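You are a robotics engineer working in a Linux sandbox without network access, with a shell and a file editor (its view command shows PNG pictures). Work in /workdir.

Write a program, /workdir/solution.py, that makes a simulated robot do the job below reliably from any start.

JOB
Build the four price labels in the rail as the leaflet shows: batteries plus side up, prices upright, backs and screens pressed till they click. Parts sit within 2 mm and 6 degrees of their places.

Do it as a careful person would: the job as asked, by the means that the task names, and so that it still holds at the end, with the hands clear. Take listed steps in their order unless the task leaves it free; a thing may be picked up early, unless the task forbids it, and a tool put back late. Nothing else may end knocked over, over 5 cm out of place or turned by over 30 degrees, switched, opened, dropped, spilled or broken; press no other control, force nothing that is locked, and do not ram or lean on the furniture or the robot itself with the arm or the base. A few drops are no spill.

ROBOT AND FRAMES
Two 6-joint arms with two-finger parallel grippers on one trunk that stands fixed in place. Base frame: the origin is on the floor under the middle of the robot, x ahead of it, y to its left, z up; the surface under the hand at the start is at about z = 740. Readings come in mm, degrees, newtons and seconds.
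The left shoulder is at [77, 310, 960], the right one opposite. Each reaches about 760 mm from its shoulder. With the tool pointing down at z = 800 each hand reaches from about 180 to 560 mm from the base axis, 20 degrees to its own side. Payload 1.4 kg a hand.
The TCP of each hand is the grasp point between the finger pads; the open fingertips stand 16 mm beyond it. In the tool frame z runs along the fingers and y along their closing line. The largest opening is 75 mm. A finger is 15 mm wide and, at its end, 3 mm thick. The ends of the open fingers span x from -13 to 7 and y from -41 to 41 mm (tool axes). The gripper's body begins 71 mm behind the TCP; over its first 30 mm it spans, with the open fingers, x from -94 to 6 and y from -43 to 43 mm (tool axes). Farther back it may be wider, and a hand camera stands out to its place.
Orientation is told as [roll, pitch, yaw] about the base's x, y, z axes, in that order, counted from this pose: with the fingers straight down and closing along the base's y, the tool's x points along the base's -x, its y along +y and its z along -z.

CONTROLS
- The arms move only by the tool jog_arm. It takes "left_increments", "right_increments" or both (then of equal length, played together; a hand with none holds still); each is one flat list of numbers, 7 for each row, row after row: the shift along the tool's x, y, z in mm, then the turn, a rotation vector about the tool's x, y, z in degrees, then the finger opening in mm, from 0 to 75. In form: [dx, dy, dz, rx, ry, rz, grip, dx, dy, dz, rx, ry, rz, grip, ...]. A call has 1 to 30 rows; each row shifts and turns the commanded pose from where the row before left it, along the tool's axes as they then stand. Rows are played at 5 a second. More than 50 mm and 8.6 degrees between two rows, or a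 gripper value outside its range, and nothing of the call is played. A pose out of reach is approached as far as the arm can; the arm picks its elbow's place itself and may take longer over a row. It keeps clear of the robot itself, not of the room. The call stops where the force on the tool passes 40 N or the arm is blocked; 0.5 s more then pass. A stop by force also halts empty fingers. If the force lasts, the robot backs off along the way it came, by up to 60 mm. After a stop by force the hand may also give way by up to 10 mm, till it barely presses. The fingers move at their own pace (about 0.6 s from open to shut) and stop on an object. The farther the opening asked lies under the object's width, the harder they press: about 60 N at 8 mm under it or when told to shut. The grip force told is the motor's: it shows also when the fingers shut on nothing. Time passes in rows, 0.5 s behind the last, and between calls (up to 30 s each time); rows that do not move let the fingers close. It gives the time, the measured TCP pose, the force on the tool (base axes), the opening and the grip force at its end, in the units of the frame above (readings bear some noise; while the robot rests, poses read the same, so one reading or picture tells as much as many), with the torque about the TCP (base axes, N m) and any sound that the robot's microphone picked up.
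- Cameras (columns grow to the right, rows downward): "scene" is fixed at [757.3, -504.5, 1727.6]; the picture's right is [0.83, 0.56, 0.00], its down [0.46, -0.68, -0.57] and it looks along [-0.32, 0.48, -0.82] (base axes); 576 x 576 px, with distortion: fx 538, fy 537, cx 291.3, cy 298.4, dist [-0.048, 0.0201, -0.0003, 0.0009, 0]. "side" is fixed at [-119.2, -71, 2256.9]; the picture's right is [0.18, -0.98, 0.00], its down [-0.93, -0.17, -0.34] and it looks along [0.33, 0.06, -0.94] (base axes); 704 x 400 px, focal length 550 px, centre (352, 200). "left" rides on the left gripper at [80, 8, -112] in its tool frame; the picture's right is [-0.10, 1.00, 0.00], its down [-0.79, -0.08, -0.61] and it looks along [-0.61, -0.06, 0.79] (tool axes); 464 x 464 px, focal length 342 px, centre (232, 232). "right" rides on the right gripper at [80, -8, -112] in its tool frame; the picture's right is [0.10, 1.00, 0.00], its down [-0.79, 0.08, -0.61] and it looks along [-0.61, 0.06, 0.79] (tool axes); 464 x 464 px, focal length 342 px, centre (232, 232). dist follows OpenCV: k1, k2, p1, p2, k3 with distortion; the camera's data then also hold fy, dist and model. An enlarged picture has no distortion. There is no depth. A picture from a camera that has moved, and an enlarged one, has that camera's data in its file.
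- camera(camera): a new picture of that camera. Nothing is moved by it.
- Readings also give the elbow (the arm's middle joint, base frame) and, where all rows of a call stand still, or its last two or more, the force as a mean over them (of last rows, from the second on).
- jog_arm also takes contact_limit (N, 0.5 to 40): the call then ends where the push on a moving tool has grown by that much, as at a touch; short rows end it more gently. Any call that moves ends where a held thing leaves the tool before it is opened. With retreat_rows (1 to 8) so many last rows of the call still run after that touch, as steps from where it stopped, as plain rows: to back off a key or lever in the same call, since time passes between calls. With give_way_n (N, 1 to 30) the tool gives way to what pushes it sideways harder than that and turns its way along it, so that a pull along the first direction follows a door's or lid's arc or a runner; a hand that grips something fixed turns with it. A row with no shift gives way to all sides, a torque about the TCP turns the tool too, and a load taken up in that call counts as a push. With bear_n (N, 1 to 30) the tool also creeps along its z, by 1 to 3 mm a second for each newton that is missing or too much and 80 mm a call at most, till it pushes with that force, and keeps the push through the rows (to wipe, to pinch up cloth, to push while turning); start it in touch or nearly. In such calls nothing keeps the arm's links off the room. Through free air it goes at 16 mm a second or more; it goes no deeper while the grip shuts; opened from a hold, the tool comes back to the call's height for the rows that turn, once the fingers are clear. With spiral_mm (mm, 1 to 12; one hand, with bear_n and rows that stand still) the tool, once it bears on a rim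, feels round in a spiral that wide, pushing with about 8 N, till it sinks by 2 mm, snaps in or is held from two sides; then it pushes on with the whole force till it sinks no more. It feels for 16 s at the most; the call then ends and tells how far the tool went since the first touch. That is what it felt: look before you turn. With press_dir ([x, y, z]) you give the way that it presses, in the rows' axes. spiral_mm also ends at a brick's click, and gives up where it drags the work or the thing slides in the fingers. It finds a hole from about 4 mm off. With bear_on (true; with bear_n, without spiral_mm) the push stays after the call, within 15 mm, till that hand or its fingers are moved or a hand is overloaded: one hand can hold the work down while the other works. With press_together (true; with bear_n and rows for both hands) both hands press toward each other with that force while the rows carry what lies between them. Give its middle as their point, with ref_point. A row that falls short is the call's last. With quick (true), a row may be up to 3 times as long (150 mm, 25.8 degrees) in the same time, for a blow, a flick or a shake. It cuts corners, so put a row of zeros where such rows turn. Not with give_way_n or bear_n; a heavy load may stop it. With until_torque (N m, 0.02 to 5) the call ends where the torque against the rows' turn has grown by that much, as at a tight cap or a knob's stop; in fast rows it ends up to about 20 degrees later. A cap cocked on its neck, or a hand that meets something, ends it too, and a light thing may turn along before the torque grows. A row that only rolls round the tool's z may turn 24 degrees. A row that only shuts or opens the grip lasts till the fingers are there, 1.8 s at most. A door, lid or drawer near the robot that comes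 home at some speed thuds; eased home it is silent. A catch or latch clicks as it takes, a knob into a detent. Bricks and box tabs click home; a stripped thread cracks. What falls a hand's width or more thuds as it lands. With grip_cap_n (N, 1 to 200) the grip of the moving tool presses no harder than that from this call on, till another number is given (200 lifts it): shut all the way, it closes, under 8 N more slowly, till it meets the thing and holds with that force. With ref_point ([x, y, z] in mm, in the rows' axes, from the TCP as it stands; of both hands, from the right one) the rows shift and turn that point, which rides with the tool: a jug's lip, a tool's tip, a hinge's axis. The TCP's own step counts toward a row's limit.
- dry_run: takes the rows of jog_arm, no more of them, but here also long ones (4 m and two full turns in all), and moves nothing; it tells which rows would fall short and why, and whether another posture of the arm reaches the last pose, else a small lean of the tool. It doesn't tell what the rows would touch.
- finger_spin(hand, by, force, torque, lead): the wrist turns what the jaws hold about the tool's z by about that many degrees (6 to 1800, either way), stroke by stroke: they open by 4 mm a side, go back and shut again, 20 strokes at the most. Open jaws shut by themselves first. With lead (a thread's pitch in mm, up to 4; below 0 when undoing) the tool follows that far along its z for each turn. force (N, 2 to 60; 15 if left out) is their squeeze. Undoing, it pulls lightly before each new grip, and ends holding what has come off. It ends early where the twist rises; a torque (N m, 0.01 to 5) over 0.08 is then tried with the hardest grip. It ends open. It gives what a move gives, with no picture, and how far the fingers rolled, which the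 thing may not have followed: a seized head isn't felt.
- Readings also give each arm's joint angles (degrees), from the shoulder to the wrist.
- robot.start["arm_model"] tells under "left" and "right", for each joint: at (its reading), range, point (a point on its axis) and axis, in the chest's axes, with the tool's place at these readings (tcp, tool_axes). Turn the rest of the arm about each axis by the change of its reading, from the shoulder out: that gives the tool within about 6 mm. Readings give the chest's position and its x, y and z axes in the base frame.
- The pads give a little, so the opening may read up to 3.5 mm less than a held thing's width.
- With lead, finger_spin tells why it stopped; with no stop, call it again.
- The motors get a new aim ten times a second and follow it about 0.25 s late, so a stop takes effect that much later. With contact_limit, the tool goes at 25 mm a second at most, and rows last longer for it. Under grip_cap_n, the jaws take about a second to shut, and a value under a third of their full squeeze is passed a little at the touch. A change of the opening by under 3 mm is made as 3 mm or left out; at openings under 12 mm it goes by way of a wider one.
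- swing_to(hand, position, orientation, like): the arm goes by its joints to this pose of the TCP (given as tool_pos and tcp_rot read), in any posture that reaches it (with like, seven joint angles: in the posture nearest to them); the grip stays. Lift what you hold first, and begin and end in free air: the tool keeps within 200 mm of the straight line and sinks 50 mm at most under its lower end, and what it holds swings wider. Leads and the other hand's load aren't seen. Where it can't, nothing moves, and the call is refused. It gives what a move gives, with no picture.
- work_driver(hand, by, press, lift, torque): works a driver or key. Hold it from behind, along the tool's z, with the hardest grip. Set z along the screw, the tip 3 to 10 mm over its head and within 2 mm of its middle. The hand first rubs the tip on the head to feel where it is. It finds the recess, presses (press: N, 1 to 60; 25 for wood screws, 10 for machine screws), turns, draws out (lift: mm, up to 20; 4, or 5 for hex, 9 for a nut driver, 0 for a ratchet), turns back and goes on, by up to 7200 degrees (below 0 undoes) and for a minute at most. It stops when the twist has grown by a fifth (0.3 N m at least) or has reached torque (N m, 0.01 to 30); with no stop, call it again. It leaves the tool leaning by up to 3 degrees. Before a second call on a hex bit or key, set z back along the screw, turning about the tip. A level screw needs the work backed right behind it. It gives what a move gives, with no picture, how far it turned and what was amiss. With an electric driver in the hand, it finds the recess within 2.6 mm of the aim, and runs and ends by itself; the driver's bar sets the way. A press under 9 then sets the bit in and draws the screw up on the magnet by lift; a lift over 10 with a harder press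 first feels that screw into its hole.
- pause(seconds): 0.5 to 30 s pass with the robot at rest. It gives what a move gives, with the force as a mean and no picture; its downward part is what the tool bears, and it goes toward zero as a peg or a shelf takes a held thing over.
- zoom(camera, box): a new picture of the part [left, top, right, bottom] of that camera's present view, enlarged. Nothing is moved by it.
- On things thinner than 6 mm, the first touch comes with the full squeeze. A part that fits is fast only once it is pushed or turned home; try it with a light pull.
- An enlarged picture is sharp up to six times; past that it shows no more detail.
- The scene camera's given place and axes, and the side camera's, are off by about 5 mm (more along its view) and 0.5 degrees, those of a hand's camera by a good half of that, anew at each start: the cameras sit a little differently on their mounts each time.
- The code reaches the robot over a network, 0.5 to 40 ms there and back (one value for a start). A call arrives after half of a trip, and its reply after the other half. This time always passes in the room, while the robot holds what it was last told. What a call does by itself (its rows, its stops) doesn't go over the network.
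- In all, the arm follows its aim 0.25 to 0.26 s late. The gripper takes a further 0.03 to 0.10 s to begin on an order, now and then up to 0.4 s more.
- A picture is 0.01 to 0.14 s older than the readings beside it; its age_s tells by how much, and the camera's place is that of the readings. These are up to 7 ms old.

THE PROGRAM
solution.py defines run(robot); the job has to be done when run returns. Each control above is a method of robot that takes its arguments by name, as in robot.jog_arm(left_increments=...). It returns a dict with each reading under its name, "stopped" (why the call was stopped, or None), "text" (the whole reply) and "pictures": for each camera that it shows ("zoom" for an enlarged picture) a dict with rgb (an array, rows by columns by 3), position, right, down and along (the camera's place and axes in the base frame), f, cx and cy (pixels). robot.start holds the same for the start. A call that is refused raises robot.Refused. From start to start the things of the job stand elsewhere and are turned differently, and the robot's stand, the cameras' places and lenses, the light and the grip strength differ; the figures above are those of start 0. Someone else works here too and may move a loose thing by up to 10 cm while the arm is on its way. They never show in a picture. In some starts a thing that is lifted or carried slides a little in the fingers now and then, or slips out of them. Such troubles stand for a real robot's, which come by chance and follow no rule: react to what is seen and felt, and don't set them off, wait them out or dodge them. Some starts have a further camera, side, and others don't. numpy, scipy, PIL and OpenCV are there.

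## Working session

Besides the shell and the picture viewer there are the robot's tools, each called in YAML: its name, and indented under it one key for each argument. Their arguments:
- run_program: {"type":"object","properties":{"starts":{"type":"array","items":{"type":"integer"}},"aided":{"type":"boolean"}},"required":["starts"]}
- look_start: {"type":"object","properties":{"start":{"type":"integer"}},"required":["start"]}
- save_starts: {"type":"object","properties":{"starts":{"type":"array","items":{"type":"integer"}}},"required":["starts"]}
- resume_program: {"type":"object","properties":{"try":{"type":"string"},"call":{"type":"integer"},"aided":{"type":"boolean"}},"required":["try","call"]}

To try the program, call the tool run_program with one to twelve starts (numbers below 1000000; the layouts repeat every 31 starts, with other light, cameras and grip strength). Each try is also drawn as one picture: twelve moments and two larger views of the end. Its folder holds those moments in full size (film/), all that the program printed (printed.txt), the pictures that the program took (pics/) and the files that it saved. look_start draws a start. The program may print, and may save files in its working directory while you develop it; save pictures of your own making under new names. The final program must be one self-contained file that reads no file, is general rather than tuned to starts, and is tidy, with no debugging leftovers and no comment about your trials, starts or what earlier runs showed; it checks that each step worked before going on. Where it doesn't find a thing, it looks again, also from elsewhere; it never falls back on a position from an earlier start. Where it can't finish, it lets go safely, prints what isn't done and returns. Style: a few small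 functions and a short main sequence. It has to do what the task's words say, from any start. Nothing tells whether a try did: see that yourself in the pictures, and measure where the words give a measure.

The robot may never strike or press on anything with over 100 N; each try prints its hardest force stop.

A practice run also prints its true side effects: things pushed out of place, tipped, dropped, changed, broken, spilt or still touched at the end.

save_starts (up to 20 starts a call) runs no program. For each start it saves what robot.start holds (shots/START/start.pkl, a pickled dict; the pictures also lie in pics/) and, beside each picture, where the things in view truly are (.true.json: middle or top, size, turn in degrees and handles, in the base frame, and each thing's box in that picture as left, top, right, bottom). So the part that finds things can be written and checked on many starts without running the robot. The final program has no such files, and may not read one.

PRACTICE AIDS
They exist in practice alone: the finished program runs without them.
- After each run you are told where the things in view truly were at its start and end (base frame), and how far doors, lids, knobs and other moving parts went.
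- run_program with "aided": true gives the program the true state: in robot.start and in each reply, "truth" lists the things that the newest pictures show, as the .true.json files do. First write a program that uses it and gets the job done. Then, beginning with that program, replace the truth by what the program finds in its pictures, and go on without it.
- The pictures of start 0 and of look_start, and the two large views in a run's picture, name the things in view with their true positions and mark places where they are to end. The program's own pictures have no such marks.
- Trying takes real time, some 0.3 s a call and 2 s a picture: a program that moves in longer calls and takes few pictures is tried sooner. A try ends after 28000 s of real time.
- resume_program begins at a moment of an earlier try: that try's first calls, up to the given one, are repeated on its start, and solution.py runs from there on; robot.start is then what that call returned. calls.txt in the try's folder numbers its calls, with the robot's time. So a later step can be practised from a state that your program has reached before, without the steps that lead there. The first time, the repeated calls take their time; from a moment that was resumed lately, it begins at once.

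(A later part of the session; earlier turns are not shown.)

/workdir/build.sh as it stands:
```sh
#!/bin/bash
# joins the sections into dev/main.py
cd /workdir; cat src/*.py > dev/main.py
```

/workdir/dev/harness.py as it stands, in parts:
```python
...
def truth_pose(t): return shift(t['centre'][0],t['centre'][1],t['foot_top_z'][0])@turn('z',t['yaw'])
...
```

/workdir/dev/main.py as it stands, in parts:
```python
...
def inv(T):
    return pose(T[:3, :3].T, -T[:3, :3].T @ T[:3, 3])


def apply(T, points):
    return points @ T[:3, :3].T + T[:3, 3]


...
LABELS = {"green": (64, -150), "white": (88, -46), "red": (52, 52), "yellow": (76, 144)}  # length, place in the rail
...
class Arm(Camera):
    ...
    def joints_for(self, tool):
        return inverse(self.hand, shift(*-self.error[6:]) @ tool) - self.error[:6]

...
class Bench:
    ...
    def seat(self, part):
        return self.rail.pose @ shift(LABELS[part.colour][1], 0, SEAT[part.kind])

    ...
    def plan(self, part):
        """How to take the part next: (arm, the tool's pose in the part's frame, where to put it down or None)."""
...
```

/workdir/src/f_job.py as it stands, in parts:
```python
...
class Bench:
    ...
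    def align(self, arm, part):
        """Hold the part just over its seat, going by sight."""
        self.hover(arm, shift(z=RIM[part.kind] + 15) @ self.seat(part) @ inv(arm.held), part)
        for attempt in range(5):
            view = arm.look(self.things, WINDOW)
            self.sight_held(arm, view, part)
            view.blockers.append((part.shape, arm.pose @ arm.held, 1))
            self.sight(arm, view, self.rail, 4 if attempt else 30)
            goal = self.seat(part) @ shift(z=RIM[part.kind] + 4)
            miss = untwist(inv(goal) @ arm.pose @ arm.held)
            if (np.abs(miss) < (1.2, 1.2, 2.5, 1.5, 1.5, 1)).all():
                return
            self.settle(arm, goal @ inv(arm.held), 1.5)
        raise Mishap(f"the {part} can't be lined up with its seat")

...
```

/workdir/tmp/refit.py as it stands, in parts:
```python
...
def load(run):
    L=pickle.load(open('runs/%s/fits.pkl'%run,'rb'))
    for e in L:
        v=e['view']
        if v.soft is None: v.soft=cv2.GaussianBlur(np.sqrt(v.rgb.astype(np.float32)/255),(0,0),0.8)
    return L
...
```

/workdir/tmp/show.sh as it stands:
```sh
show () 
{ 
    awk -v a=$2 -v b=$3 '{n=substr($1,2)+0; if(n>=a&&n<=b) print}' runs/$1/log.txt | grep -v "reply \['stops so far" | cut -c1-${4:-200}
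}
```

run_program:
  starts: [136,137,139,140,143,144]
  aided: true

```text
start 136: the program ran to its end; ended at 542 s after 282 calls; force stops 0; side effects: none; picture: runs/036_start136/film.png
truly, at the start (base frame, mm): label rail middle [415.0, 43.0, 751.0], turned -91.0 degrees; coin battery middle [552.0, 138.0, 759.0], turned -103.0 degrees; coin battery middle [539.0, 79.0, 759.0], turned -103.0 degrees; coin battery middle [525.0, 21.0, 759.0], turned -103.0 degrees; coin battery middle [512.0, -38.0, 759.0], turned -103.0 degrees; green label back middle [354.0, 482.0, 751.0], turned -119.0 degrees; green label screen middle [297.0, -19.0, 746.0], turned 77.0 degrees; white label back middle [242.0, 303.0, 751.0], turned -55.0 degrees; white label screen middle [526.0, -134.0, 746.0], turned 166.0 degrees; red label back middle [476.0, 488.0, 751.0], turned -25.0 degrees; red label screen middle [400.0, -241.0, 746.0], turned 122.0 degrees; yellow label back middle [311.0, 153.0, 751.0], turned -61.0 degrees; yellow label screen middle [550.0, -373.0, 746.0], turned 105.0 degrees; battery board middle [532.0, 50.0, 748.0], turned -103.0 degrees; leaflet middle [695.0, 6.0, 873.0], turned -91.0 degrees
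truly, at the end (base frame, mm): label rail middle [415.0, 43.0, 751.0], turned -91.0 degrees; coin battery middle [418.0, 193.0, 774.0], turned -77.0 degrees; coin battery middle [416.0, 89.0, 774.0], turned -65.0 degrees; coin battery middle [415.0, -9.0, 774.0], turned -168.0 degrees; coin battery middle [412.0, -101.0, 774.0], turned -152.0 degrees; green label back middle [418.0, 193.0, 767.0], turned 88.0 degrees; green label screen middle [418.0, 193.0, 777.0], turned -92.0 degrees; white label back middle [416.0, 89.0, 767.0], turned -92.0 degrees; white label screen middle [416.0, 89.0, 777.0], turned -92.0 degrees; red label back middle [414.0, -9.0, 767.0], turned -92.0 degrees; red label screen middle [414.0, -9.0, 777.0], turned -92.0 degrees; yellow label back middle [413.0, -101.0, 767.0], turned -92.0 degrees; yellow label screen middle [413.0, -101.0, 777.0], turned -92.0 degrees
189:review battery | 79 pictures, 527 s

start 137: the program ran to its end; ended at 727 s after 344 calls; force stops 0; side effects: none; picture: runs/036_start137/film.png
truly, at the start (base frame, mm): label rail middle [415.0, 41.0, 751.0], turned -92.0 degrees; coin battery middle [511.0, 165.0, 759.0], turned -89.0 degrees; coin battery middle [513.0, 105.0, 759.0], turned -89.0 degrees; coin battery middle [514.0, 45.0, 759.0], turned -89.0 degrees; coin battery middle [515.0, -15.0, 759.0], turned -89.0 degrees; green label back middle [424.0, 330.0, 751.0], turned 10.0 degrees; green label screen middle [643.0, -287.0, 746.0], turned -71.0 degrees; white label back middle [247.0, 74.0, 751.0], turned -129.0 degrees; white label screen middle [517.0, -182.0, 746.0], turned -107.0 degrees; red label back middle [504.0, 463.0, 751.0], turned 140.0 degrees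; red label screen middle [244.0, -229.0, 746.0], turned 135.0 degrees; yellow label back middle [219.0, 298.0, 751.0], turned -169.0 degrees; yellow label screen middle [502.0, -427.0, 746.0], turned 74.0 degrees; battery board middle [513.0, 75.0, 748.0], turned -89.0 degrees; leaflet middle [698.0, 64.0, 873.0], turned -86.0 degrees
truly, at the end (base frame, mm): label rail middle [415.0, 41.0, 751.0], turned -92.0 degrees; coin battery middle [419.0, 192.0, 774.0], turned -105.0 degrees; coin battery middle [416.0, 87.0, 774.0], turned -66.0 degrees; coin battery middle [413.0, -10.0, 774.0], turned -119.0 degrees; coin battery middle [411.0, -103.0, 774.0], turned -152.0 degrees; green label back middle [419.0, 191.0, 767.0], turned -92.0 degrees; green label screen middle [419.0, 191.0, 777.0], turned -93.0 degrees; white label back middle [416.0, 87.0, 767.0], turned 88.0 degrees; white label screen middle [416.0, 87.0, 777.0], turned -92.0 degrees; red label back middle [413.0, -11.0, 767.0], turned 88.0 degrees; red label screen middle [413.0, -11.0, 777.0], turned -92.0 degrees; yellow label back middle [411.0, -103.0, 767.0], turned -92.0 degrees; yellow label screen middle [411.0, -103.0, 777.0], turned -92.0 degrees; battery board middle [513.0, 74.0, 748.0], turned -89.0 degrees; end cap middle [393.0, -657.0, 754.0], turned 0.0 degrees
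90:review back; 94:press; 210:drag; 250:review screen; 254:press; 264:white screen is not where it was expected.; 292:review screen; 297:press | 93 pictures, 655 s

start 139: the program ran to its end; ended at 591 s after 290 calls; force stops 0; side effects: none; picture: runs/036_start139/film.png
truly, at the start (base frame, mm): label rail middle [471.0, -58.0, 751.0], turned -90.0 degrees; coin battery middle [549.0, 80.0, 759.0], turned -88.0 degrees; coin battery middle [551.0, 20.0, 759.0], turned -88.0 degrees; coin battery middle [553.0, -40.0, 759.0], turned -88.0 degrees; coin battery middle [556.0, -100.0, 759.0], turned -88.0 degrees; green label back middle [333.0, 264.0, 751.0], turned -130.0 degrees; green label screen middle [346.0, -94.0, 746.0], turned 100.0 degrees; white label back middle [532.0, 277.0, 751.0], turned -133.0 degrees; white label screen middle [576.0, -276.0, 746.0], turned 153.0 degrees; red label back middle [441.0, 394.0, 751.0], turned -158.0 degrees; red label screen middle [276.0, -209.0, 746.0], turned -53.0 degrees; yellow label back middle [380.0, 60.0, 751.0], turned 104.0 degrees; yellow label screen middle [623.0, -388.0, 746.0], turned 160.0 degrees; battery board middle [552.0, -10.0, 748.0], turned -88.0 degrees
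truly, at the end (base frame, mm): label rail middle [471.0, -58.0, 751.0], turned -90.0 degrees; coin battery middle [472.0, 92.0, 774.0], turned -150.0 degrees; coin battery middle [471.0, -12.0, 774.0], turned -136.0 degrees; coin battery middle [470.0, -110.0, 774.0], turned 3.0 degrees; coin battery middle [472.0, -202.0, 774.0], turned -14.0 degrees; green label back middle [471.0, 92.0, 767.0], turned 90.0 degrees; green label screen middle [471.0, 92.0, 777.0], turned -91.0 degrees; white label back middle [471.0, -12.0, 767.0], turned 90.0 degrees; white label screen middle [471.0, -12.0, 777.0], turned -90.0 degrees; red label back middle [471.0, -110.0, 767.0], turned -90.0 degrees; red label screen middle [471.0, -110.0, 777.0], turned -90.0 degrees; yellow label back middle [471.0, -202.0, 767.0], turned 90.0 degrees; yellow label screen middle [471.0, -202.0, 777.0], turned -90.0 degrees
 | 86 pictures, 580 s

start 140: the program ran to its end; ended at 611 s after 302 calls; force stops 0; side effects: none; picture: runs/036_start140/film.png
truly, at the start (base frame, mm): label rail middle [401.0, 36.0, 751.0], turned 79.0 degrees; coin battery middle [566.0, 186.0, 759.0], turned -79.0 degrees; coin battery middle [577.0, 127.0, 759.0], turned -79.0 degrees; coin battery middle [588.0, 68.0, 759.0], turned -79.0 degrees; coin battery middle [600.0, 9.0, 759.0], turned -79.0 degrees; green label back middle [427.0, 492.0, 751.0], turned -171.0 degrees; green label screen middle [363.0, -335.0, 746.0], turned 70.0 degrees; white label back middle [548.0, 297.0, 751.0], turned -152.0 degrees; white label screen middle [549.0, -187.0, 746.0], turned 25.0 degrees; red label back middle [439.0, 362.0, 751.0], turned 147.0 degrees; red label screen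 middle [508.0, -282.0, 746.0], turned 169.0 degrees; yellow label back middle [662.0, 416.0, 751.0], turned -98.0 degrees; yellow label screen middle [700.0, -283.0, 746.0], turned 163.0 degrees; battery board middle [583.0, 97.0, 748.0], turned -79.0 degrees
truly, at the end (base frame, mm): label rail middle [401.0, 36.0, 751.0], turned 79.0 degrees; coin battery middle [428.0, 177.0, 774.0], turned -77.0 degrees; coin battery middle [412.0, 87.0, 774.0], turned -162.0 degrees; coin battery middle [392.0, -9.0, 774.0], turned -129.0 degrees; coin battery middle [373.0, -111.0, 774.0], turned -129.0 degrees; green label back middle [373.0, -111.0, 767.0], turned 78.0 degrees; green label screen middle [373.0, -111.0, 777.0], turned 79.0 degrees; white label back middle [392.0, -9.0, 767.0], turned 79.0 degrees; white label screen middle [392.0, -9.0, 777.0], turned 79.0 degrees; red label back middle [411.0, 87.0, 767.0], turned 78.0 degrees; red label screen middle [411.0, 87.0, 777.0], turned 79.0 degrees; yellow label back middle [429.0, 177.0, 767.0], turned -102.0 degrees; yellow label screen middle [429.0, 177.0, 777.0], turned 79.0 degrees; end cap middle [443.0, -657.0, 754.0], turned 0.0 degrees
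92:drag | 83 pictures, 560 s

start 143: the program ran to its end; ended at 715 s after 357 calls; force stops 0; side effects: none; picture: runs/036_start143/film.png
truly, at the start (base frame, mm): label rail middle [406.0, -84.0, 751.0], turned -86.0 degrees; coin battery middle [507.0, 73.0, 759.0], turned -80.0 degrees; coin battery middle [518.0, 13.0, 759.0], turned -80.0 degrees; coin battery middle [528.0, -46.0, 759.0], turned -80.0 degrees; coin battery middle [539.0, -105.0, 759.0], turned -80.0 degrees; green label back middle [388.0, 199.0, 751.0], turned 10.0 degrees; green label screen middle [630.0, -394.0, 746.0], turned -25.0 degrees; white label back middle [274.0, 95.0, 751.0], turned 5.0 degrees; white label screen middle [282.0, -334.0, 746.0], turned 124.0 degrees; red label back middle [511.0, 171.0, 751.0], turned -155.0 degrees; red label screen middle [525.0, -224.0, 746.0], turned 124.0 degrees; yellow label back middle [414.0, 429.0, 751.0], turned -112.0 degrees; yellow label screen middle [421.0, -368.0, 746.0], turned -75.0 degrees; battery board middle [523.0, -16.0, 748.0], turned -80.0 degrees
truly, at the end (base frame, mm): label rail middle [406.0, -84.0, 751.0], turned -86.0 degrees; coin battery middle [394.0, 65.0, 774.0], turned 124.0 degrees; coin battery middle [403.0, -38.0, 774.0], turned -131.0 degrees; coin battery middle [410.0, -136.0, 774.0], turned -133.0 degrees; coin battery middle [417.0, -228.0, 774.0], turned 74.0 degrees; green label back middle [394.0, 66.0, 767.0], turned -86.0 degrees; green label screen middle [394.0, 66.0, 777.0], turned -86.0 degrees; white label back middle [402.0, -38.0, 767.0], turned 94.0 degrees; white label screen middle [402.0, -38.0, 777.0], turned -86.0 degrees; red label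 back middle [410.0, -136.0, 767.0], turned 94.0 degrees; red label screen middle [410.0, -136.0, 777.0], turned -86.0 degrees; yellow label back middle [417.0, -227.0, 767.0], turned -86.0 degrees; yellow label screen middle [417.0, -227.0, 777.0], turned -86.0 degrees
53:review back; 56:press; 175:green battery can't be lined up with its seat.; 204:review battery; 225:review battery | 94 pictures, 642 s

start 144: the program ran to its end; ended at 681 s after 349 calls; force stops 0; side effects: none; picture: runs/036_start144/film.png
truly, at the start (base frame, mm): label rail middle [428.0, 73.0, 751.0], turned -92.0 degrees; coin battery middle [518.0, 79.0, 759.0], turned -92.0 degrees; coin battery middle [516.0, 19.0, 759.0], turned -92.0 degrees; coin battery middle [514.0, -41.0, 759.0], turned -92.0 degrees; coin battery middle [512.0, -101.0, 759.0], turned -92.0 degrees; green label back middle [267.0, 142.0, 751.0], turned -110.0 degrees; green label screen middle [254.0, -163.0, 746.0], turned -161.0 degrees; white label back middle [294.0, 365.0, 751.0], turned -175.0 degrees; white label screen middle [313.0, -246.0, 746.0], turned 19.0 degrees; red label back middle [655.0, 355.0, 751.0], turned -61.0 degrees; red label screen middle [527.0, -356.0, 746.0], turned 14.0 degrees; yellow label back middle [395.0, 370.0, 751.0], turned 117.0 degrees; yellow label screen middle [511.0, -266.0, 746.0], turned -30.0 degrees; battery board middle [515.0, -11.0, 748.0], turned -92.0 degrees; leaflet middle [732.0, 17.0, 873.0], turned -75.0 degrees
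truly, at the end (base frame, mm): label rail middle [428.0, 73.0, 751.0], turned -92.0 degrees; coin battery middle [434.0, 223.0, 774.0], turned 94.0 degrees; coin battery middle [429.0, 119.0, 774.0], turned -154.0 degrees; coin battery middle [425.0, 21.0, 774.0], turned 74.0 degrees; coin battery middle [423.0, -71.0, 774.0], turned -121.0 degrees; green label back middle [433.0, 223.0, 767.0], turned 87.0 degrees; green label screen middle [433.0, 223.0, 777.0], turned -93.0 degrees; white label back middle [429.0, 119.0, 767.0], turned 88.0 degrees; white label screen middle [429.0, 119.0, 777.0], turned -93.0 degrees; red label back middle [426.0, 21.0, 767.0], turned -93.0 degrees; red label screen middle [426.0, 21.0, 777.0], turned -92.0 degrees; yellow label back middle [423.0, -71.0, 767.0], turned 87.0 degrees; yellow label screen middle [423.0, -71.0, 777.0], turned -92.0 degrees
84:drag | 105 pictures, 633 s
```

```bash
cd /workdir && source tmp/show.sh; show 036_start143 150 228 200 | grep -v " am \[" | sed 's/ err .*//' | cut -c1-165
```

```text
[152 300] sight board 0.81 [ 0.3 -0.1 1. 0. -0. -0. ]
[152 300] plus 0.24
[152 300] on base green label's battery 0.70 [-0.1 0. -0. -0. -0. 0. ]
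[153 302] grip 23.0
[154 302] held 0.73 [ 2.8 0.2 11.7 0. -0. 0. ] over seat [ 5. 114.5 -15.1 0.3 0.6 155.4] true [ 1.5 112.6 -14. 6. 0. ]
[158 313] held 0.6 [ 2. 0.3 11.2 -0. -0. -0. ] over seat [ 2.4 1.8 21. 0.1 -0.2 -0. ] true [ 0.6 -0.6 19. -150. 1. ]
[158 313] sight rail 0.68 [ 1.3 -1.1 1.4 -1.8 -0.4 -0.4]
[160 317] held 0.83 [ 2.6 0.1 11.6 -0. -0. 0. ] over seat [-1.5 -0.8 9.1 -0. 0. 0.1] true [ -1.5 -1.4 8. -150. 1. ]
[160 317] sight rail 0.69 [-0. -1.1 -1.1 -0. 0.1 -0.1]
[164 325] held same [ 2.6 0.1 11.6 -0. -0. 0. ] over seat [ 0.8 -1.2 11.9 -0. -0.2 0. ] true [ 0.5 -2.6 10. -150. 1. ]
[164 325] sight rail 0.70 [-0.2 0.5 0.5 -0. 0. 0.1]
[168 333] held same [ 2.6 0.1 11.6 -0. -0. 0. ] over seat [-1.7 0.4 6.2 -0.1 -0.2 -0.3] true [ -1.4 -0.4 5. -151. 2. ]
[168 333] sight rail 0.70 [ 0.1 -0. -0.2 0.3 -0. 0. ]
[172 341] held same [ 2.6 0.1 11.6 -0. -0. 0. ] over seat [ 1. -1.2 11.2 -0.2 0. -0. ] true [ 1.5 -2.6 10. -151. 1. ]
[172 341] sight rail 0.70 [-0.4 0.7 0. -0.3 -0. 0.1]
[175 350] !! Mishap: the green label's battery can't be lined up with its seat.
[177 356] push 3 off [ 0.8 0.3 -5.4 -0.4 -0.4 -0. ] F [0.2, -1.1, 16.0]
[180 359] PLAN green label's battery [330. 160. 740. -30.] true [([332.0, 165.0, 743.0], -179.0, 0), ([517.0, 13.0, 759.0], -80.0, 0), ([528.0, -46.0, 759.0], -80.0,
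[184 367] sight green label's battery 0.69 [-1.1 -0.7 0.9 0. -0. 0. ]
[184 367] plus 0.60
[187 373] sight green label's battery 0.69 [ 0.9 -0.7 -1.4 0. -0. -0. ]
[187 373] plus 0.64
[188 375] grip 22.8
[189 375] held 0.73 [ 2. -0.1 17.2 0. 10. -0. ] over seat [-106.7 -52. -31.8 0.7 -0.3 55.1] true [-105.5 -55.3 -31. -94. 0. ]
[192 380] held 0.71 [ 2.1 0. 17.2 0. 10. -0. ] over seat [-0.5 1.7 20.5 0. 0. -0.2] true [ 0.7 0.4 19. -149. 1. ]
[192 380] sight rail 0.61 [-0.5 0.1 -0.6 0. 0.1 0. ]
[195 388] held same [ 2.1 0. 17.2 0. 10. -0. ] over seat [-0.9 -0.7 8.4 -0. -0.2 0.1] true [ -1.5 -1.4 7. -149. 0. ]
[195 388] sight rail 0.61 [ 0.5 0.5 -0.3 0.8 0.2 0. ]
[199 396] held same [ 2.1 0. 17.2 0. 10. -0. ] over seat [0.7 0.4 9.5 0. 0.2 0.3] true [ 1.6 -0.6 8. -149. 1. ]
[199 396] sight rail 0.62 [-0.2 -0.2 0.4 -0.2 -0. -0.1]
[200 399] push 3 off [ 0.2 -0.5 -0.3 -0.1 0.2 0.4] F [-0.7, 0.2, 8.4]
[204 402] sight rail 0.58 [-0.4 0.3 1.7 -0.3 -0.2 0.2]
[204 402] plus 0.44
[204 402] inspect False due 0 0.58 [ 0. 0.1 0. 0. -0. 0. ] true [ 0.5 -1.6 0. -150. 0. ]
[204 402] review green label's battery
[207 410] sight rail 0.62 [-0.4 -1.2 0.7 -0.4 -0.5 -0.4]
[207 410] plus 0.51
[207 410] inspect True due 0 0.76 [ 0.4 -0.2 0.1 -0. -0. 0. ] true [ 0.5 -1.6 0. -150. 0. ]
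[207 410] PLAN white label's battery [514.7 4.7 756.1 -34.9] true [([394.0, 65.0, 774.0], 124.0, 0), ([517.0, 13.0, 759.0], -80.0, 0), ([528.0, -46.0, 759.0], -80.0,
[210 418] sight board 0.80 [ 0.8 -0.2 2.5 1.1 -0.8 0.4]
[210 418] plus 0.59
[210 418] on base white label's battery 0.84 [ 0.1 0. -0. 0. 0. 0. ]
[212 422] sight board 0.81 [ 0.6 -0.7 -0.2 -0. 0.1 0. ]
[212 422] plus 0.60
[212 422] on base white label's battery 0.86 [ 0.1 0.1 -0. 0. 0. 0. ]
[213 424] grip 22.8
[214 424] held 0.88 [ 2.8 -0.2 15. -0. 20. -0. ] over seat [-40.4 119.5 -13.8 1.6 -0. 51. ] true [-103.5 -1.6 0. -150. 0. ]
[217 431] held same [ 2.8 -0.2 15. -0. 20. -0. ] over seat [ 0.8 -0.3 20. -0.1 -0. -0.1] true [ -1.1 0.3 20. -45. 1. ]
[217 431] sight rail 0.57 [ 1.6 0.2 -0.8 0.8 0.5 0.4]
[220 438] held 0.87 [ 2.9 0.1 15. -0. 20. -0. ] over seat [-1.1 1. 8.6 -0.2 0.1 -0.1] true [ -1.1 0.3 8. -45. 1. ]
[220 438] sight rail 0.59 [-0.1 0. -0.1 -0.2 0. 0.1]
[221 441] push 3 off [-2.9 0.1 -3. -0.3 -0.1 0.6] F [0.8, -0.2, 7.2]
[225 444] sight rail 0.56 [-0.2 0.9 3.2 0.1 -0. 0. ]
[225 444] plus 0.47
[225 444] inspect False due 0 0.49 [-0.1 0.3 0. -0. -0. 0. ] true [ -0.1 0.2 0. -45. 0. ]
[225 444] review white label's battery
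```

```bash
cd /workdir && source tmp/show.sh; show 036_start143 155 200 200 | grep " am \[" | cut -c1-100 | awk '{printf "%s  ", $0; if(NR%2==0) print ""}'; grep -n "^1[56][0-9]" runs/036_start143/calls.txt | head -3 | cut -c1-300; python - <<'EOF'
import sys,pickle;sys.path[:0]=['dev','tmp']
from harness import *
import glob
fs=sorted(int(f.split('_')[-1][:-4]) for f in glob.glob('runs/036_start143/state_*.pkl'));print(fs)
b=pickle.load(open('runs/036_start143/state_%d.pkl'%max(n for n in fs if n<152),'rb'))
p=b.parts[4];a,g,s=b.plan(p);print(a.hand,a.joints_for(b.seat(p)@g),a.sag)
EOF
```

```text
[156 310] am [-0. -0.2 -3.5 -0.3 -0. -0.1]  [157 313] am [-1.7 1.5 -0.5 -0.1 -0.2 0. ]  
[159 317] am [ 0.9 -0.6 -0.4 0. 0. -0.1]  [161 321] am [ 0.1 -0.6 -3.1 0.2 0.3 -0.1]  
[162 323] am [-1.5 0.5 -2.7 -0.3 0. -0.1]  [163 325] am [-0.8 -1.2 -2.9 0. -0.2 -0. ]  
[165 329] am [-0.1 0.1 -2. 0.1 0. 0.1]  [166 331] am [-0. -0.1 -2. -0. 0.2 -0.2]  
[167 333] am [ 1.7 0.4 2.8 0.1 -0.2 0.3]  [169 337] am [-0.2 -0.3 -2.2 -0.3 0.2 -0. ]  
[170 339] am [-0.7 0.6 -1.9 -0.1 -0.4 -0.1]  [171 341] am [-1. -1.1 -2.2 0.2 0. 0. ]  
[173 345] am [ 2. 0.8 2.6 -0.1 0.2 -0.2]  [174 347] am [-2.1 0.6 -1.6 0.2 -0.6 -0. ]  
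[175 350] am [ 2.1 -1.4 2.5 -0. 0.5 0.1]  [182 365] am [ 2.7 -0.7 5.3 0.3 -0.1 0.2]  
[183 367] am [-0.1 0.2 2.9 0. -0.2 -0. ]  [185 370] am [ 1.2 -1.3 -0.9 -0.3 0.3 -0. ]  
[186 373] am [ 0.6 0.2 0.6 0.1 -0.2 0.1]  [191 380] am [ 0.3 1.6 -0.6 -0. 0. 0.2]  
[193 385] am [ 0.8 2.4 -0.3 -0.2 0.1 -0.1]  [194 388] am [ 1.1 -0.7 0.4 0. -0.2 -0.1]  
[196 391] am [-2.6 0.8 -0.6 -0.1 -0.1 -0. ]  [197 394] am [ 1.4 -0.6 0.5 0.1 -0.1 0.2]  
[198 396] am [-0.8 0.4 -0.3 -0.1 0.2 -0.3]  150:150 297.3 s jog_arm
151:151 299.7 s jog_arm
152:152 299.7 s zoom
[26, 53, 62, 83, 107, 120, 145, 180, 204, 207, 225, 229, 247, 266, 277, 296, 315, 337]
left [-41.5  46.3  84.2  47.8  -2.1  48.3] [ 0.  -0.1 -0.3  0.5 -0.3 -0.1]
```

```bash
cd /workdir && sed -i 's/for attempt in range(5):/for attempt in range(8):/' src/f_job.py && ./build.sh
```

```text
(no output)
```

run_program:
  starts: [145,146,147,150,152,124]
  aided: true

```text
start 145: the program ran to its end; ended at 653 s after 324 calls; force stops 0; side effects: none; picture: runs/037_start145/film.png
truly, at the start (base frame, mm): label rail middle [421.0, -8.0, 751.0], turned -90.0 degrees; coin battery middle [503.0, 102.0, 759.0], turned -89.0 degrees; coin battery middle [504.0, 42.0, 759.0], turned -89.0 degrees; coin battery middle [505.0, -18.0, 759.0], turned -89.0 degrees; coin battery middle [506.0, -78.0, 759.0], turned -89.0 degrees; green label back middle [410.0, 363.0, 751.0], turned 62.0 degrees; green label screen middle [326.0, -215.0, 746.0], turned -130.0 degrees; white label back middle [296.0, 106.0, 751.0], turned -76.0 degrees; white label screen middle [619.0, -263.0, 746.0], turned -171.0 degrees; red label back middle [513.0, 274.0, 751.0], turned -144.0 degrees; red label screen middle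 [445.0, -424.0, 746.0], turned -14.0 degrees; yellow label back middle [413.0, 477.0, 751.0], turned 127.0 degrees; yellow label screen middle [614.0, -344.0, 746.0], turned 18.0 degrees; battery board middle [504.0, 12.0, 748.0], turned -89.0 degrees; leaflet middle [718.0, 41.0, 873.0], turned -74.0 degrees
truly, at the end (base frame, mm): label rail middle [421.0, -8.0, 751.0], turned -90.0 degrees; coin battery middle [422.0, 142.0, 774.0], turned -65.0 degrees; coin battery middle [421.0, 38.0, 774.0], turned 101.0 degrees; coin battery middle [421.0, -60.0, 774.0], turned 76.0 degrees; coin battery middle [421.0, -152.0, 774.0], turned -118.0 degrees; green label back middle [421.0, 142.0, 767.0], turned -91.0 degrees; green label screen middle [421.0, 142.0, 777.0], turned -91.0 degrees; white label back middle [421.0, 38.0, 767.0], turned -90.0 degrees; white label screen middle [421.0, 38.0, 777.0], turned -91.0 degrees; red label back middle [421.0, -60.0, 767.0], turned 90.0 degrees; red label screen middle [421.0, -60.0, 777.0], turned -90.0 degrees; yellow label back middle [421.0, -152.0, 767.0], turned 89.0 degrees; yellow label screen middle [421.0, -152.0, 777.0], turned -91.0 degrees
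 | 85 pictures, 588 s

start 146: the program ran to its end; ended at 592 s after 307 calls; force stops 0; side effects: none; picture: runs/037_start146/film.png
truly, at the start (base frame, mm): label rail middle [432.0, 69.0, 751.0], turned -90.0 degrees; coin battery middle [509.0, 182.0, 759.0], turned -90.0 degrees; coin battery middle [509.0, 122.0, 759.0], turned -90.0 degrees; coin battery middle [509.0, 62.0, 759.0], turned -90.0 degrees; coin battery middle [509.0, 2.0, 759.0], turned -90.0 degrees; green label back middle [472.0, 335.0, 751.0], turned 120.0 degrees; green label screen middle [465.0, -179.0, 746.0], turned -175.0 degrees; white label back middle [329.0, 412.0, 751.0], turned 79.0 degrees; white label screen middle [252.0, -241.0, 746.0], turned 75.0 degrees; red label back middle [481.0, 486.0, 751.0], turned 168.0 degrees; red label screen middle [303.0, -85.0, 746.0], turned -44.0 degrees; yellow label back middle [554.0, 561.0, 751.0], turned -18.0 degrees; yellow label screen middle [665.0, -269.0, 746.0], turned 152.0 degrees; battery board middle [509.0, 92.0, 748.0], turned -90.0 degrees
truly, at the end (base frame, mm): label rail middle [432.0, 69.0, 751.0], turned -90.0 degrees; coin battery middle [431.0, 219.0, 774.0], turned 104.0 degrees; coin battery middle [434.0, -75.0, 774.0], turned -29.0 degrees; green label back middle [431.0, 219.0, 767.0], turned 90.0 degrees; green label screen middle [431.0, 219.0, 777.0], turned -90.0 degrees; white label back middle [432.0, 115.0, 767.0], turned -90.0 degrees; white label screen middle [432.0, 115.0, 777.0], turned -90.0 degrees; red label back middle [433.0, 17.0, 767.0], turned 90.0 degrees; red label screen middle [433.0, 17.0, 777.0], turned -90.0 degrees; yellow label back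 middle [434.0, -75.0, 767.0], turned -90.0 degrees; yellow label screen middle [434.0, -75.0, 777.0], turned -90.0 degrees; end cap middle [393.0, -607.0, 754.0], turned 0.0 degrees; battery board middle [507.0, 92.0, 748.0], turned -89.0 degrees
190:green screen does not look as it should.; 274:drag | 89 pictures, 560 s

start 147: the program ran to its end; ended at 573 s after 290 calls; force stops 0; side effects: none; picture: runs/037_start147/film.png
truly, at the start (base frame, mm): label rail middle [422.0, 33.0, 751.0], turned -89.0 degrees; coin battery middle [509.0, 192.0, 759.0], turned -79.0 degrees; coin battery middle [521.0, 133.0, 759.0], turned -79.0 degrees; coin battery middle [533.0, 75.0, 759.0], turned -79.0 degrees; coin battery middle [544.0, 16.0, 759.0], turned -79.0 degrees; green label back middle [474.0, 355.0, 751.0], turned -156.0 degrees; green label screen middle [304.0, -358.0, 746.0], turned 180.0 degrees; white label back middle [260.0, 443.0, 751.0], turned 110.0 degrees; white label screen middle [526.0, -173.0, 746.0], turned 61.0 degrees; red label back middle [656.0, 317.0, 751.0], turned -149.0 degrees; red label screen middle [362.0, -235.0, 746.0], turned -158.0 degrees; yellow label back middle [302.0, 95.0, 751.0], turned 51.0 degrees; yellow label screen middle [633.0, -272.0, 746.0], turned 146.0 degrees; battery board middle [527.0, 104.0, 748.0], turned -79.0 degrees
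truly, at the end (base frame, mm): label rail middle [422.0, 33.0, 751.0], turned -89.0 degrees; coin battery middle [418.0, 182.0, 774.0], turned -87.0 degrees; coin battery middle [420.0, 78.0, 774.0], turned 134.0 degrees; coin battery middle [423.0, -19.0, 774.0], turned -93.0 degrees; coin battery middle [425.0, -111.0, 774.0], turned -89.0 degrees; green label back middle [418.0, 183.0, 767.0], turned 91.0 degrees; green label screen middle [418.0, 183.0, 777.0], turned -89.0 degrees; white label back middle [420.0, 79.0, 767.0], turned -89.0 degrees; white label screen middle [420.0, 79.0, 777.0], turned -89.0 degrees; red label back middle [423.0, -19.0, 767.0], turned 91.0 degrees; red label screen middle [423.0, -19.0, 777.0], turned -89.0 degrees; yellow label back middle [425.0, -111.0, 767.0], turned 91.0 degrees; yellow label screen middle [425.0, -111.0, 777.0], turned -89.0 degrees; battery board middle [525.0, 104.0, 748.0], turned -78.0 degrees; end cap middle [393.0, -657.0, 754.0], turned 0.0 degrees
 | 82 pictures, 546 s

start 150: the program ran to its end; ended at 616 s after 312 calls; force stops 0; side effects: none; picture: runs/037_start150/film.png
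truly, at the start (base frame, mm): label rail middle [421.0, -58.0, 751.0], turned -90.0 degrees; coin battery middle [559.0, 31.0, 759.0], turned -95.0 degrees; coin battery middle [554.0, -29.0, 759.0], turned -95.0 degrees; coin battery middle [548.0, -89.0, 759.0], turned -95.0 degrees; coin battery middle [542.0, -148.0, 759.0], turned -95.0 degrees; green label back middle [471.0, 207.0, 751.0], turned -12.0 degrees; green label screen middle [263.0, -174.0, 746.0], turned 84.0 degrees; white label back middle [451.0, 458.0, 751.0], turned 127.0 degrees; white label screen middle [522.0, -419.0, 746.0], turned 56.0 degrees; red label back middle [362.0, 209.0, 751.0], turned -70.0 degrees; red label screen middle [395.0, -397.0, 746.0], turned -8.0 degrees; yellow label back middle [468.0, 294.0, 751.0], turned 18.0 degrees; yellow label screen middle [323.0, -498.0, 746.0], turned 136.0 degrees; battery board middle [551.0, -59.0, 748.0], turned -95.0 degrees
truly, at the end (base frame, mm): label rail middle [421.0, -58.0, 751.0], turned -90.0 degrees; coin battery middle [422.0, 92.0, 774.0], turned -135.0 degrees; coin battery middle [421.0, -12.0, 774.0], turned -14.0 degrees; coin battery middle [421.0, -110.0, 775.0], turned -135.0 degrees; coin battery middle [421.0, -202.0, 774.0], turned -120.0 degrees; green label back middle [421.0, 92.0, 767.0], turned -90.0 degrees; green label screen middle [421.0, 92.0, 777.0], turned -91.0 degrees; white label back middle [421.0, -12.0, 767.0], turned 90.0 degrees; white label screen middle [421.0, -12.0, 777.0], turned -90.0 degrees; red label back middle [421.0, -110.0, 767.0], turned -90.0 degrees; red label screen middle [421.0, -110.0, 777.0], turned -90.0 degrees; yellow label back middle [421.0, -202.0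, 767.0], turned 90.0 degrees; yellow label screen middle [421.0, -202.0, 777.0], turned -90.0 degrees
52:review back; 55:press; 155:review battery; 211:review battery; 215:WRONG yellow battery [  0.   1.   0. -31.   6.] | 85 pictures, 580 s

start 152: the program ran to its end; ended at 685 s after 339 calls; force stops 0; side effects: none; picture: runs/037_start152/film.png
truly, at the start (base frame, mm): label rail middle [406.0, 97.0, 751.0], turned -83.0 degrees; coin battery middle [530.0, 144.0, 759.0], turned -86.0 degrees; coin battery middle [535.0, 84.0, 759.0], turned -86.0 degrees; coin battery middle [540.0, 24.0, 759.0], turned -86.0 degrees; coin battery middle [544.0, -36.0, 759.0], turned -86.0 degrees; green label back middle [238.0, 345.0, 751.0], turned 13.0 degrees; green label screen middle [246.0, -261.0, 746.0], turned -157.0 degrees; white label back middle [428.0, 356.0, 751.0], turned -3.0 degrees; white label screen middle [229.0, -74.0, 746.0], turned 145.0 degrees; red label back middle [324.0, 361.0, 751.0], turned 139.0 degrees; red label screen middle [538.0, -278.0, 746.0], turned -5.0 degrees; yellow label back middle [542.0, 421.0, 751.0], turned 178.0 degrees; yellow label screen middle [451.0, -194.0, 746.0], turned 83.0 degrees; battery board middle [537.0, 54.0, 748.0], turned -86.0 degrees; leaflet middle [696.0, 118.0, 873.0], turned -92.0 degrees
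truly, at the end (base frame, mm): label rail middle [406.0, 97.0, 751.0], turned -83.0 degrees; coin battery middle [388.0, 246.0, 774.0], turned 105.0 degrees; coin battery middle [401.0, 143.0, 774.0], turned -44.0 degrees; coin battery middle [412.0, 45.0, 774.0], turned -143.0 degrees; coin battery middle [423.0, -47.0, 774.0], turned -23.0 degrees; green label back middle [388.0, 246.0, 767.0], turned -84.0 degrees; green label screen middle [388.0, 246.0, 777.0], turned -84.0 degrees; white label back middle [400.0, 143.0, 767.0], turned -84.0 degrees; white label screen middle [400.0, 143.0, 777.0], turned -84.0 degrees; red label back middle [412.0, 45.0, 767.0], turned 96.0 degrees; red label screen middle [412.0, 45.0, 777.0], turned -83.0 degrees; yellow label back middle [422.0, -46.0, 767.0], turned 97.0 degrees; yellow label screen middle [422.0, -46.0, 777.0], turned -84.0 degrees; end cap middle [393.0, -607.0, 754.0], turned 0.0 degrees; battery board middle [537.0, 54.0, 748.0], turned -85.0 degrees
116:review back; 120:press | 91 pictures, 628 s

start 124: the program ran to its end; ended at 647 s after 322 calls; force stops 0; side effects: none; picture: runs/037_start124/film.png
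truly, at the start (base frame, mm): label rail middle [418.0, 57.0, 751.0], turned 87.0 degrees; coin battery middle [527.0, 159.0, 759.0], turned -96.0 degrees; coin battery middle [520.0, 99.0, 759.0], turned -96.0 degrees; coin battery middle [514.0, 39.0, 759.0], turned -96.0 degrees; coin battery middle [508.0, -20.0, 759.0], turned -96.0 degrees; green label back middle [339.0, 515.0, 751.0], turned 3.0 degrees; green label screen middle [590.0, -199.0, 746.0], turned -173.0 degrees; white label back middle [596.0, 484.0, 751.0], turned -120.0 degrees; white label screen middle [331.0, -222.0, 746.0], turned 10.0 degrees; red label back middle [261.0, 327.0, 751.0], turned 90.0 degrees; red label screen middle [197.0, -284.0, 746.0], turned -62.0 degrees; yellow label back middle [498.0, 431.0, 751.0], turned 129.0 degrees; yellow label screen middle [450.0, -437.0, 746.0], turned 150.0 degrees; battery board middle [517.0, 69.0, 748.0], turned -96.0 degrees; leaflet middle [686.0, 74.0, 873.0], turned -91.0 degrees
truly, at the end (base frame, mm): label rail middle [418.0, 57.0, 751.0], turned 88.0 degrees; coin battery middle [423.0, 201.0, 774.0], turned -80.0 degrees; coin battery middle [421.0, 109.0, 774.0], turned -68.0 degrees; coin battery middle [415.0, 11.0, 774.0], turned -49.0 degrees; coin battery middle [411.0, -93.0, 774.0], turned 64.0 degrees; green label back middle [411.0, -92.0, 767.0], turned -93.0 degrees; green label screen middle [411.0, -92.0, 777.0], turned 87.0 degrees; white label back middle [416.0, 11.0, 767.0], turned 87.0 degrees; white label screen middle [416.0, 11.0, 777.0], turned 87.0 degrees; red label back middle [420.0, 109.0, 767.0], turned -93.0 degrees; red label screen middle [420.0, 109.0, 777.0], turned 87.0 degrees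; yellow label back middle [424.0, 201.0, 767.0], turned 87.0 degrees; yellow label screen middle [424.0, 201.0, 777.0], turned 87.0 degrees; battery board middle [516.0, 69.0, 748.0], turned -96.0 degrees; end cap middle [393.0, -657.0, 754.0], turned 0.0 degrees
247:drag; 278:review screen; 282:press | 86 pictures, 582 s
```

```bash
cd /workdir; source tmp/show.sh; show 037_start150 170 216 200 | grep -v " am \[" | sed 's/ err .*//' | cut -c1-150; echo; show 037_start146 186 197 200 | grep -v " am \[" | sed 's/ err .*//' | cut -c1-170
```

```text
[170 335] held same [ 4.4 0.1 14.4 46.6 0. 173.9] over seat [ 1.1 1.3 20.4 0.2 -0.3 -0. ] true [ 1. 0. 19. 75. 2.]
[170 335] sight rail 0.64 [-0.3 1.6 1.3 0.2 0.2 0.2]
[172 339] held same [ 4.4 0.1 14.4 46.6 0. 173.9] over seat [-0.1 0.4 8.8 -0.1 -0.1 -0.2] true [ 0. 0. 9. 75. 1.]
[172 339] sight rail 0.64 [ 0. -0.2 -0.1 0.1 -0. -0. ]
[173 342] push 3 off [-0.6 -0.3 -2. 0. -0.4 0.4] F [-0.8, -0.9, 8.2]
[177 345] sight rail 0.62 [-1.2 -0.3 1.8 0. 0.1 0.2]
[177 345] plus 0.66
[177 345] inspect True due 0 0.71 [-0. 0.3 0. -0. 0. -0. ] true [ 0. 0. 0. 76. 0.]
[177 345] PLAN red label's battery [551.2 -86. 757. -50.6] true [([422.0, 92.0, 774.0], -135.0, 0), ([421.0, -12.0, 774.0], -14.0, 0), ([549.0, -89.0,
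[180 353] sight board 0.81 [ 1.1 -1.5 -0.2 -0.5 0.1 0.1]
[180 353] plus 0.63
[180 353] on base red label's battery 0.76 [ 0.2 0.5 -0. -0. 0. -0. ]
[182 357] sight board 0.85 [-0.6 0.1 0.4 -0.3 0.2 0.1]
[182 357] plus 0.62
[182 357] on base red label's battery 0.79 [-0. -0.1 -0. -0. -0. 0. ]
[183 359] grip 22.9
[184 359] held 0.86 [ 1.5 -0.2 12.4 -15.7 -0. 179.3] over seat [-18.5 128. -15.3 0.6 -0.2 39.2] true [-98. 0. 0. 76. 0.]
[187 365] held 0.84 [ 1.6 0. 12.5 -15.7 -0. 179.3] over seat [-1.9 1.6 20.5 0.6 0.4 -0.1] true [ -4. 1. 21. -45. 1.]
[187 365] sight rail 0.75 [ 2.9 -0.7 -1. -1.1 -0.3 0.1]
[189 370] held same [ 1.6 0. 12.5 -15.7 -0. 179.3] over seat [-0.8 -0.2 9.2 -0.1 -0.1 -0.1] true [ -1. 0. 9. -45. 2.]
[189 370] sight rail 0.75 [ 0.1 -0.2 -0. 0.1 -0.1 0. ]
[190 372] push 3 off [-0. -0.3 -6.2 -0.1 -0.5 0.3] F [1.6, 2.3, 10.3]
[194 376] sight rail 0.72 [ 0.5 0.1 1.8 0.1 -0.1 0.1]
[194 376] plus 0.61
[194 376] inspect True due 0 0.86 [-0.2 0.2 0. -0. 0. -0. ] true [ 0. 0. 1. -45. 1.]
[194 376] PLAN yellow label's battery [ 544.9 -146.3 756.7 -65.4] true [([422.0, 92.0, 774.0], -135.0, 0), ([421.0, -12.0, 774.0], -14.0, 0), ([421.0,
[197 383] sight board 0.83 [ 1.3 -0.8 -1.3 0.3 -0.1 -0.3]
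[197 383] plus 0.57
[197 383] on base yellow label's battery 0.74 [-0.1 0.2 -0. -0. -0. -0. ]
[199 386] sight board 0.83 [-0.8 -0.2 0.2 -0.6 0.2 -0.1]
[199 386] plus 0.55
[199 386] on base yellow label's battery 0.83 [-0. 0.1 -0. -0. -0. -0. ]
[200 388] grip 22.7
[201 388] held 0.89 [ 0.3 0.2 13.6 0. 0. 180. ] over seat [-53.3 121.8 -16. 0.9 0.1 24.2] true [-92. 0. 1. -45. 1.]
[204 394] held 0.78 [ 0.1 -0.2 13.5 0. 0. 180. ] over seat [-1.4 0.9 20.9 0. 0.2 0.1] true [ -1. 0. 24. -30. 1.]
[204 394] sight rail 0.69 [ 0.3 0.6 -3.3 0.4 -0. -0.2]
[206 398] held same [ 0.1 -0.2 13.5 0. 0. 180. ] over seat [ 0.5 1. 9.1 -0. -0.2 0. ] true [ 1. 0. 9. -30. 0.]
[206 398] sight rail 0.72 [ 0.2 0.1 0.1 -0. -0. 0. ]
[207 401] push 3 off [-0. -0.9 -3.1 0.2 -0.1 0.4] F [1.4, 1.3, 8.1]
[211 404] sight rail 0.67 [ 0.4 0.2 0.8 0.1 -0.2 0. ]
[211 404] plus 0.65
[211 404] inspect False due 0 0.37 [-0.4 0.1 0. 0. -0. -0. ] true [ 0. 1. 0. -31. 6.]
[211 404] review yellow label's battery
[215 417] sight rail 0.70 [ 0.8 -0.6 -4.9 0.1 -0.9 -0. ]
[215 417] plus 0.54
[215 417] inspect True due 0 0.89 [ 0.2 1.1 0.1 -0. -0. 0. ] true [ 0. 1. 0. -31. 6.]
[215 417] !! WRONG yellow label's battery [ 0. 1. 0. -31. 6.]
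[215 417] PLAN green label's screen [ 265. -169. 740. 84.5] true [([263.0, -174.0, 746.0], 84.0, 0)] ('right', 'tilt 0', array([310., 0., 740., 0.]))

[186 349] sight rail 0.65 [ 1.1 0.6 1.2 0.3 -0.1 -0. ]
[186 349] plus 0.65
[186 349] inspect True due 0 0.77 [ 0.1 0.1 0. -0. 0. -0. ] true [ 0. 2. 0. 61. 0.]
[186 349] PLAN green label's screen [ 488.6 -234.5 738.7 -175.9] true [([506.0, -270.0, 746.0], -175.0, 0)] ('right', 'tilt 0', array([ 310., 40., 740., -120.]))
[190 363] sight green label's screen 0.55 [-14.2 39.4 -1.9 -4. 1.1 1.7]
[190 363] !! Mishap: the green label's screen does not look as it should.
[190 363] scan scene ["green label's screen"]
[191 363] scan side ["green label's screen"]
[193 363] found green label's screen 0.94 [ 500.2 -275.9 738.7 -174.5] true [([506.0, -270.0, 746.0], -175.0, 0)]
[193 363] PLAN green label's screen [ 500.2 -275.9 740. -174.5] true [([506.0, -270.0, 746.0], -175.0, 0)] ('right', 'tilt 10', array([ 310., 40., 740., -120.]))
[196 371] sight green label's screen 0.94 [-1.9 0.3 -0.9 0.8 -0.1 -1.3]
```

```bash
cd /workdir && cat > tmp/battilt.py <<'EOF'
"""true state of the batteries when they were accepted, and at the last picture"""
import sys,re,glob,pickle,numpy as np
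sys.path[:0]=['dev','tmp']
from harness import *
for d in sorted(glob.glob('runs/03[5-9]_*')+glob.glob('runs/0[4-9]*')):
    try: L=pickle.load(open(d+'/fits.pkl','rb'))
    except Exception: continue
    last={};rail=None
    for e in L:
        for t in e['truth']:
            if t['name']=='label rail': rail=t
    for e in L:
        for t in e['truth']:
            if t['name']=='coin battery' and 772<t['centre'][2]<778:
                q=apply(inv(truth_pose(rail)),np.array(t['centre']))
                for c,(l,at) in LABELS.items():
                    if np.hypot(q[0]-at,q[1])<5: last[c]=(t['tilt'],t['centre'][2],t['foot_top_z'],round(float(np.hypot(q[0]-at,q[1])),1),e['n'])
    print(d[5:],{c:v for c,v in last.items() if v[0]>1 or v[1]!=774 or v[3]>1.5},len(last))
EOF
python tmp/battilt.py
```

```text
035_start125 {'green': (2, 774.0, [771.0, 777.0], 0.0, 300)} 4
035_start128 {'yellow': (0, 774.0, [771.0, 776.0], 2.1, 348)} 4
035_start131 {} 4
035_start133 {'green': (0, 774.0, [771.0, 776.0], 1.6, 310), 'white': (2, 774.0, [771.0, 777.0], 0.3, 310)} 4
035_start134 {} 4
035_start135 {} 4
036_start136 {} 4
036_start137 {'green': (0, 774.0, [771.0, 776.0], 1.6, 337)} 4
036_start139 {} 4
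036_start140 {} 4
036_start143 {'green': (0, 774.0, [771.0, 776.0], 1.7, 349)} 4
036_start144 {} 4
037_start124 {'green': (0, 774.0, [771.0, 776.0], 1.8, 313), 'white': (2, 774.0, [771.0, 777.0], 1.4, 313)} 4
037_start145 {} 4
037_start146 {'yellow': (0, 774.0, [771.0, 776.0], 2.0, 299)} 4
037_start147 {'green': (0, 774.0, [771.0, 776.0], 1.7, 282), 'white': (0, 774.0, [771.0, 776.0], 1.6, 282)} 4
037_start150 {'red': (1, 775.0, [772.0, 777.0], 0.0, 304), 'yellow': (6, 775.0, [771.0, 779.0], 1.0, 304)} 4
037_start152 {} 4
```

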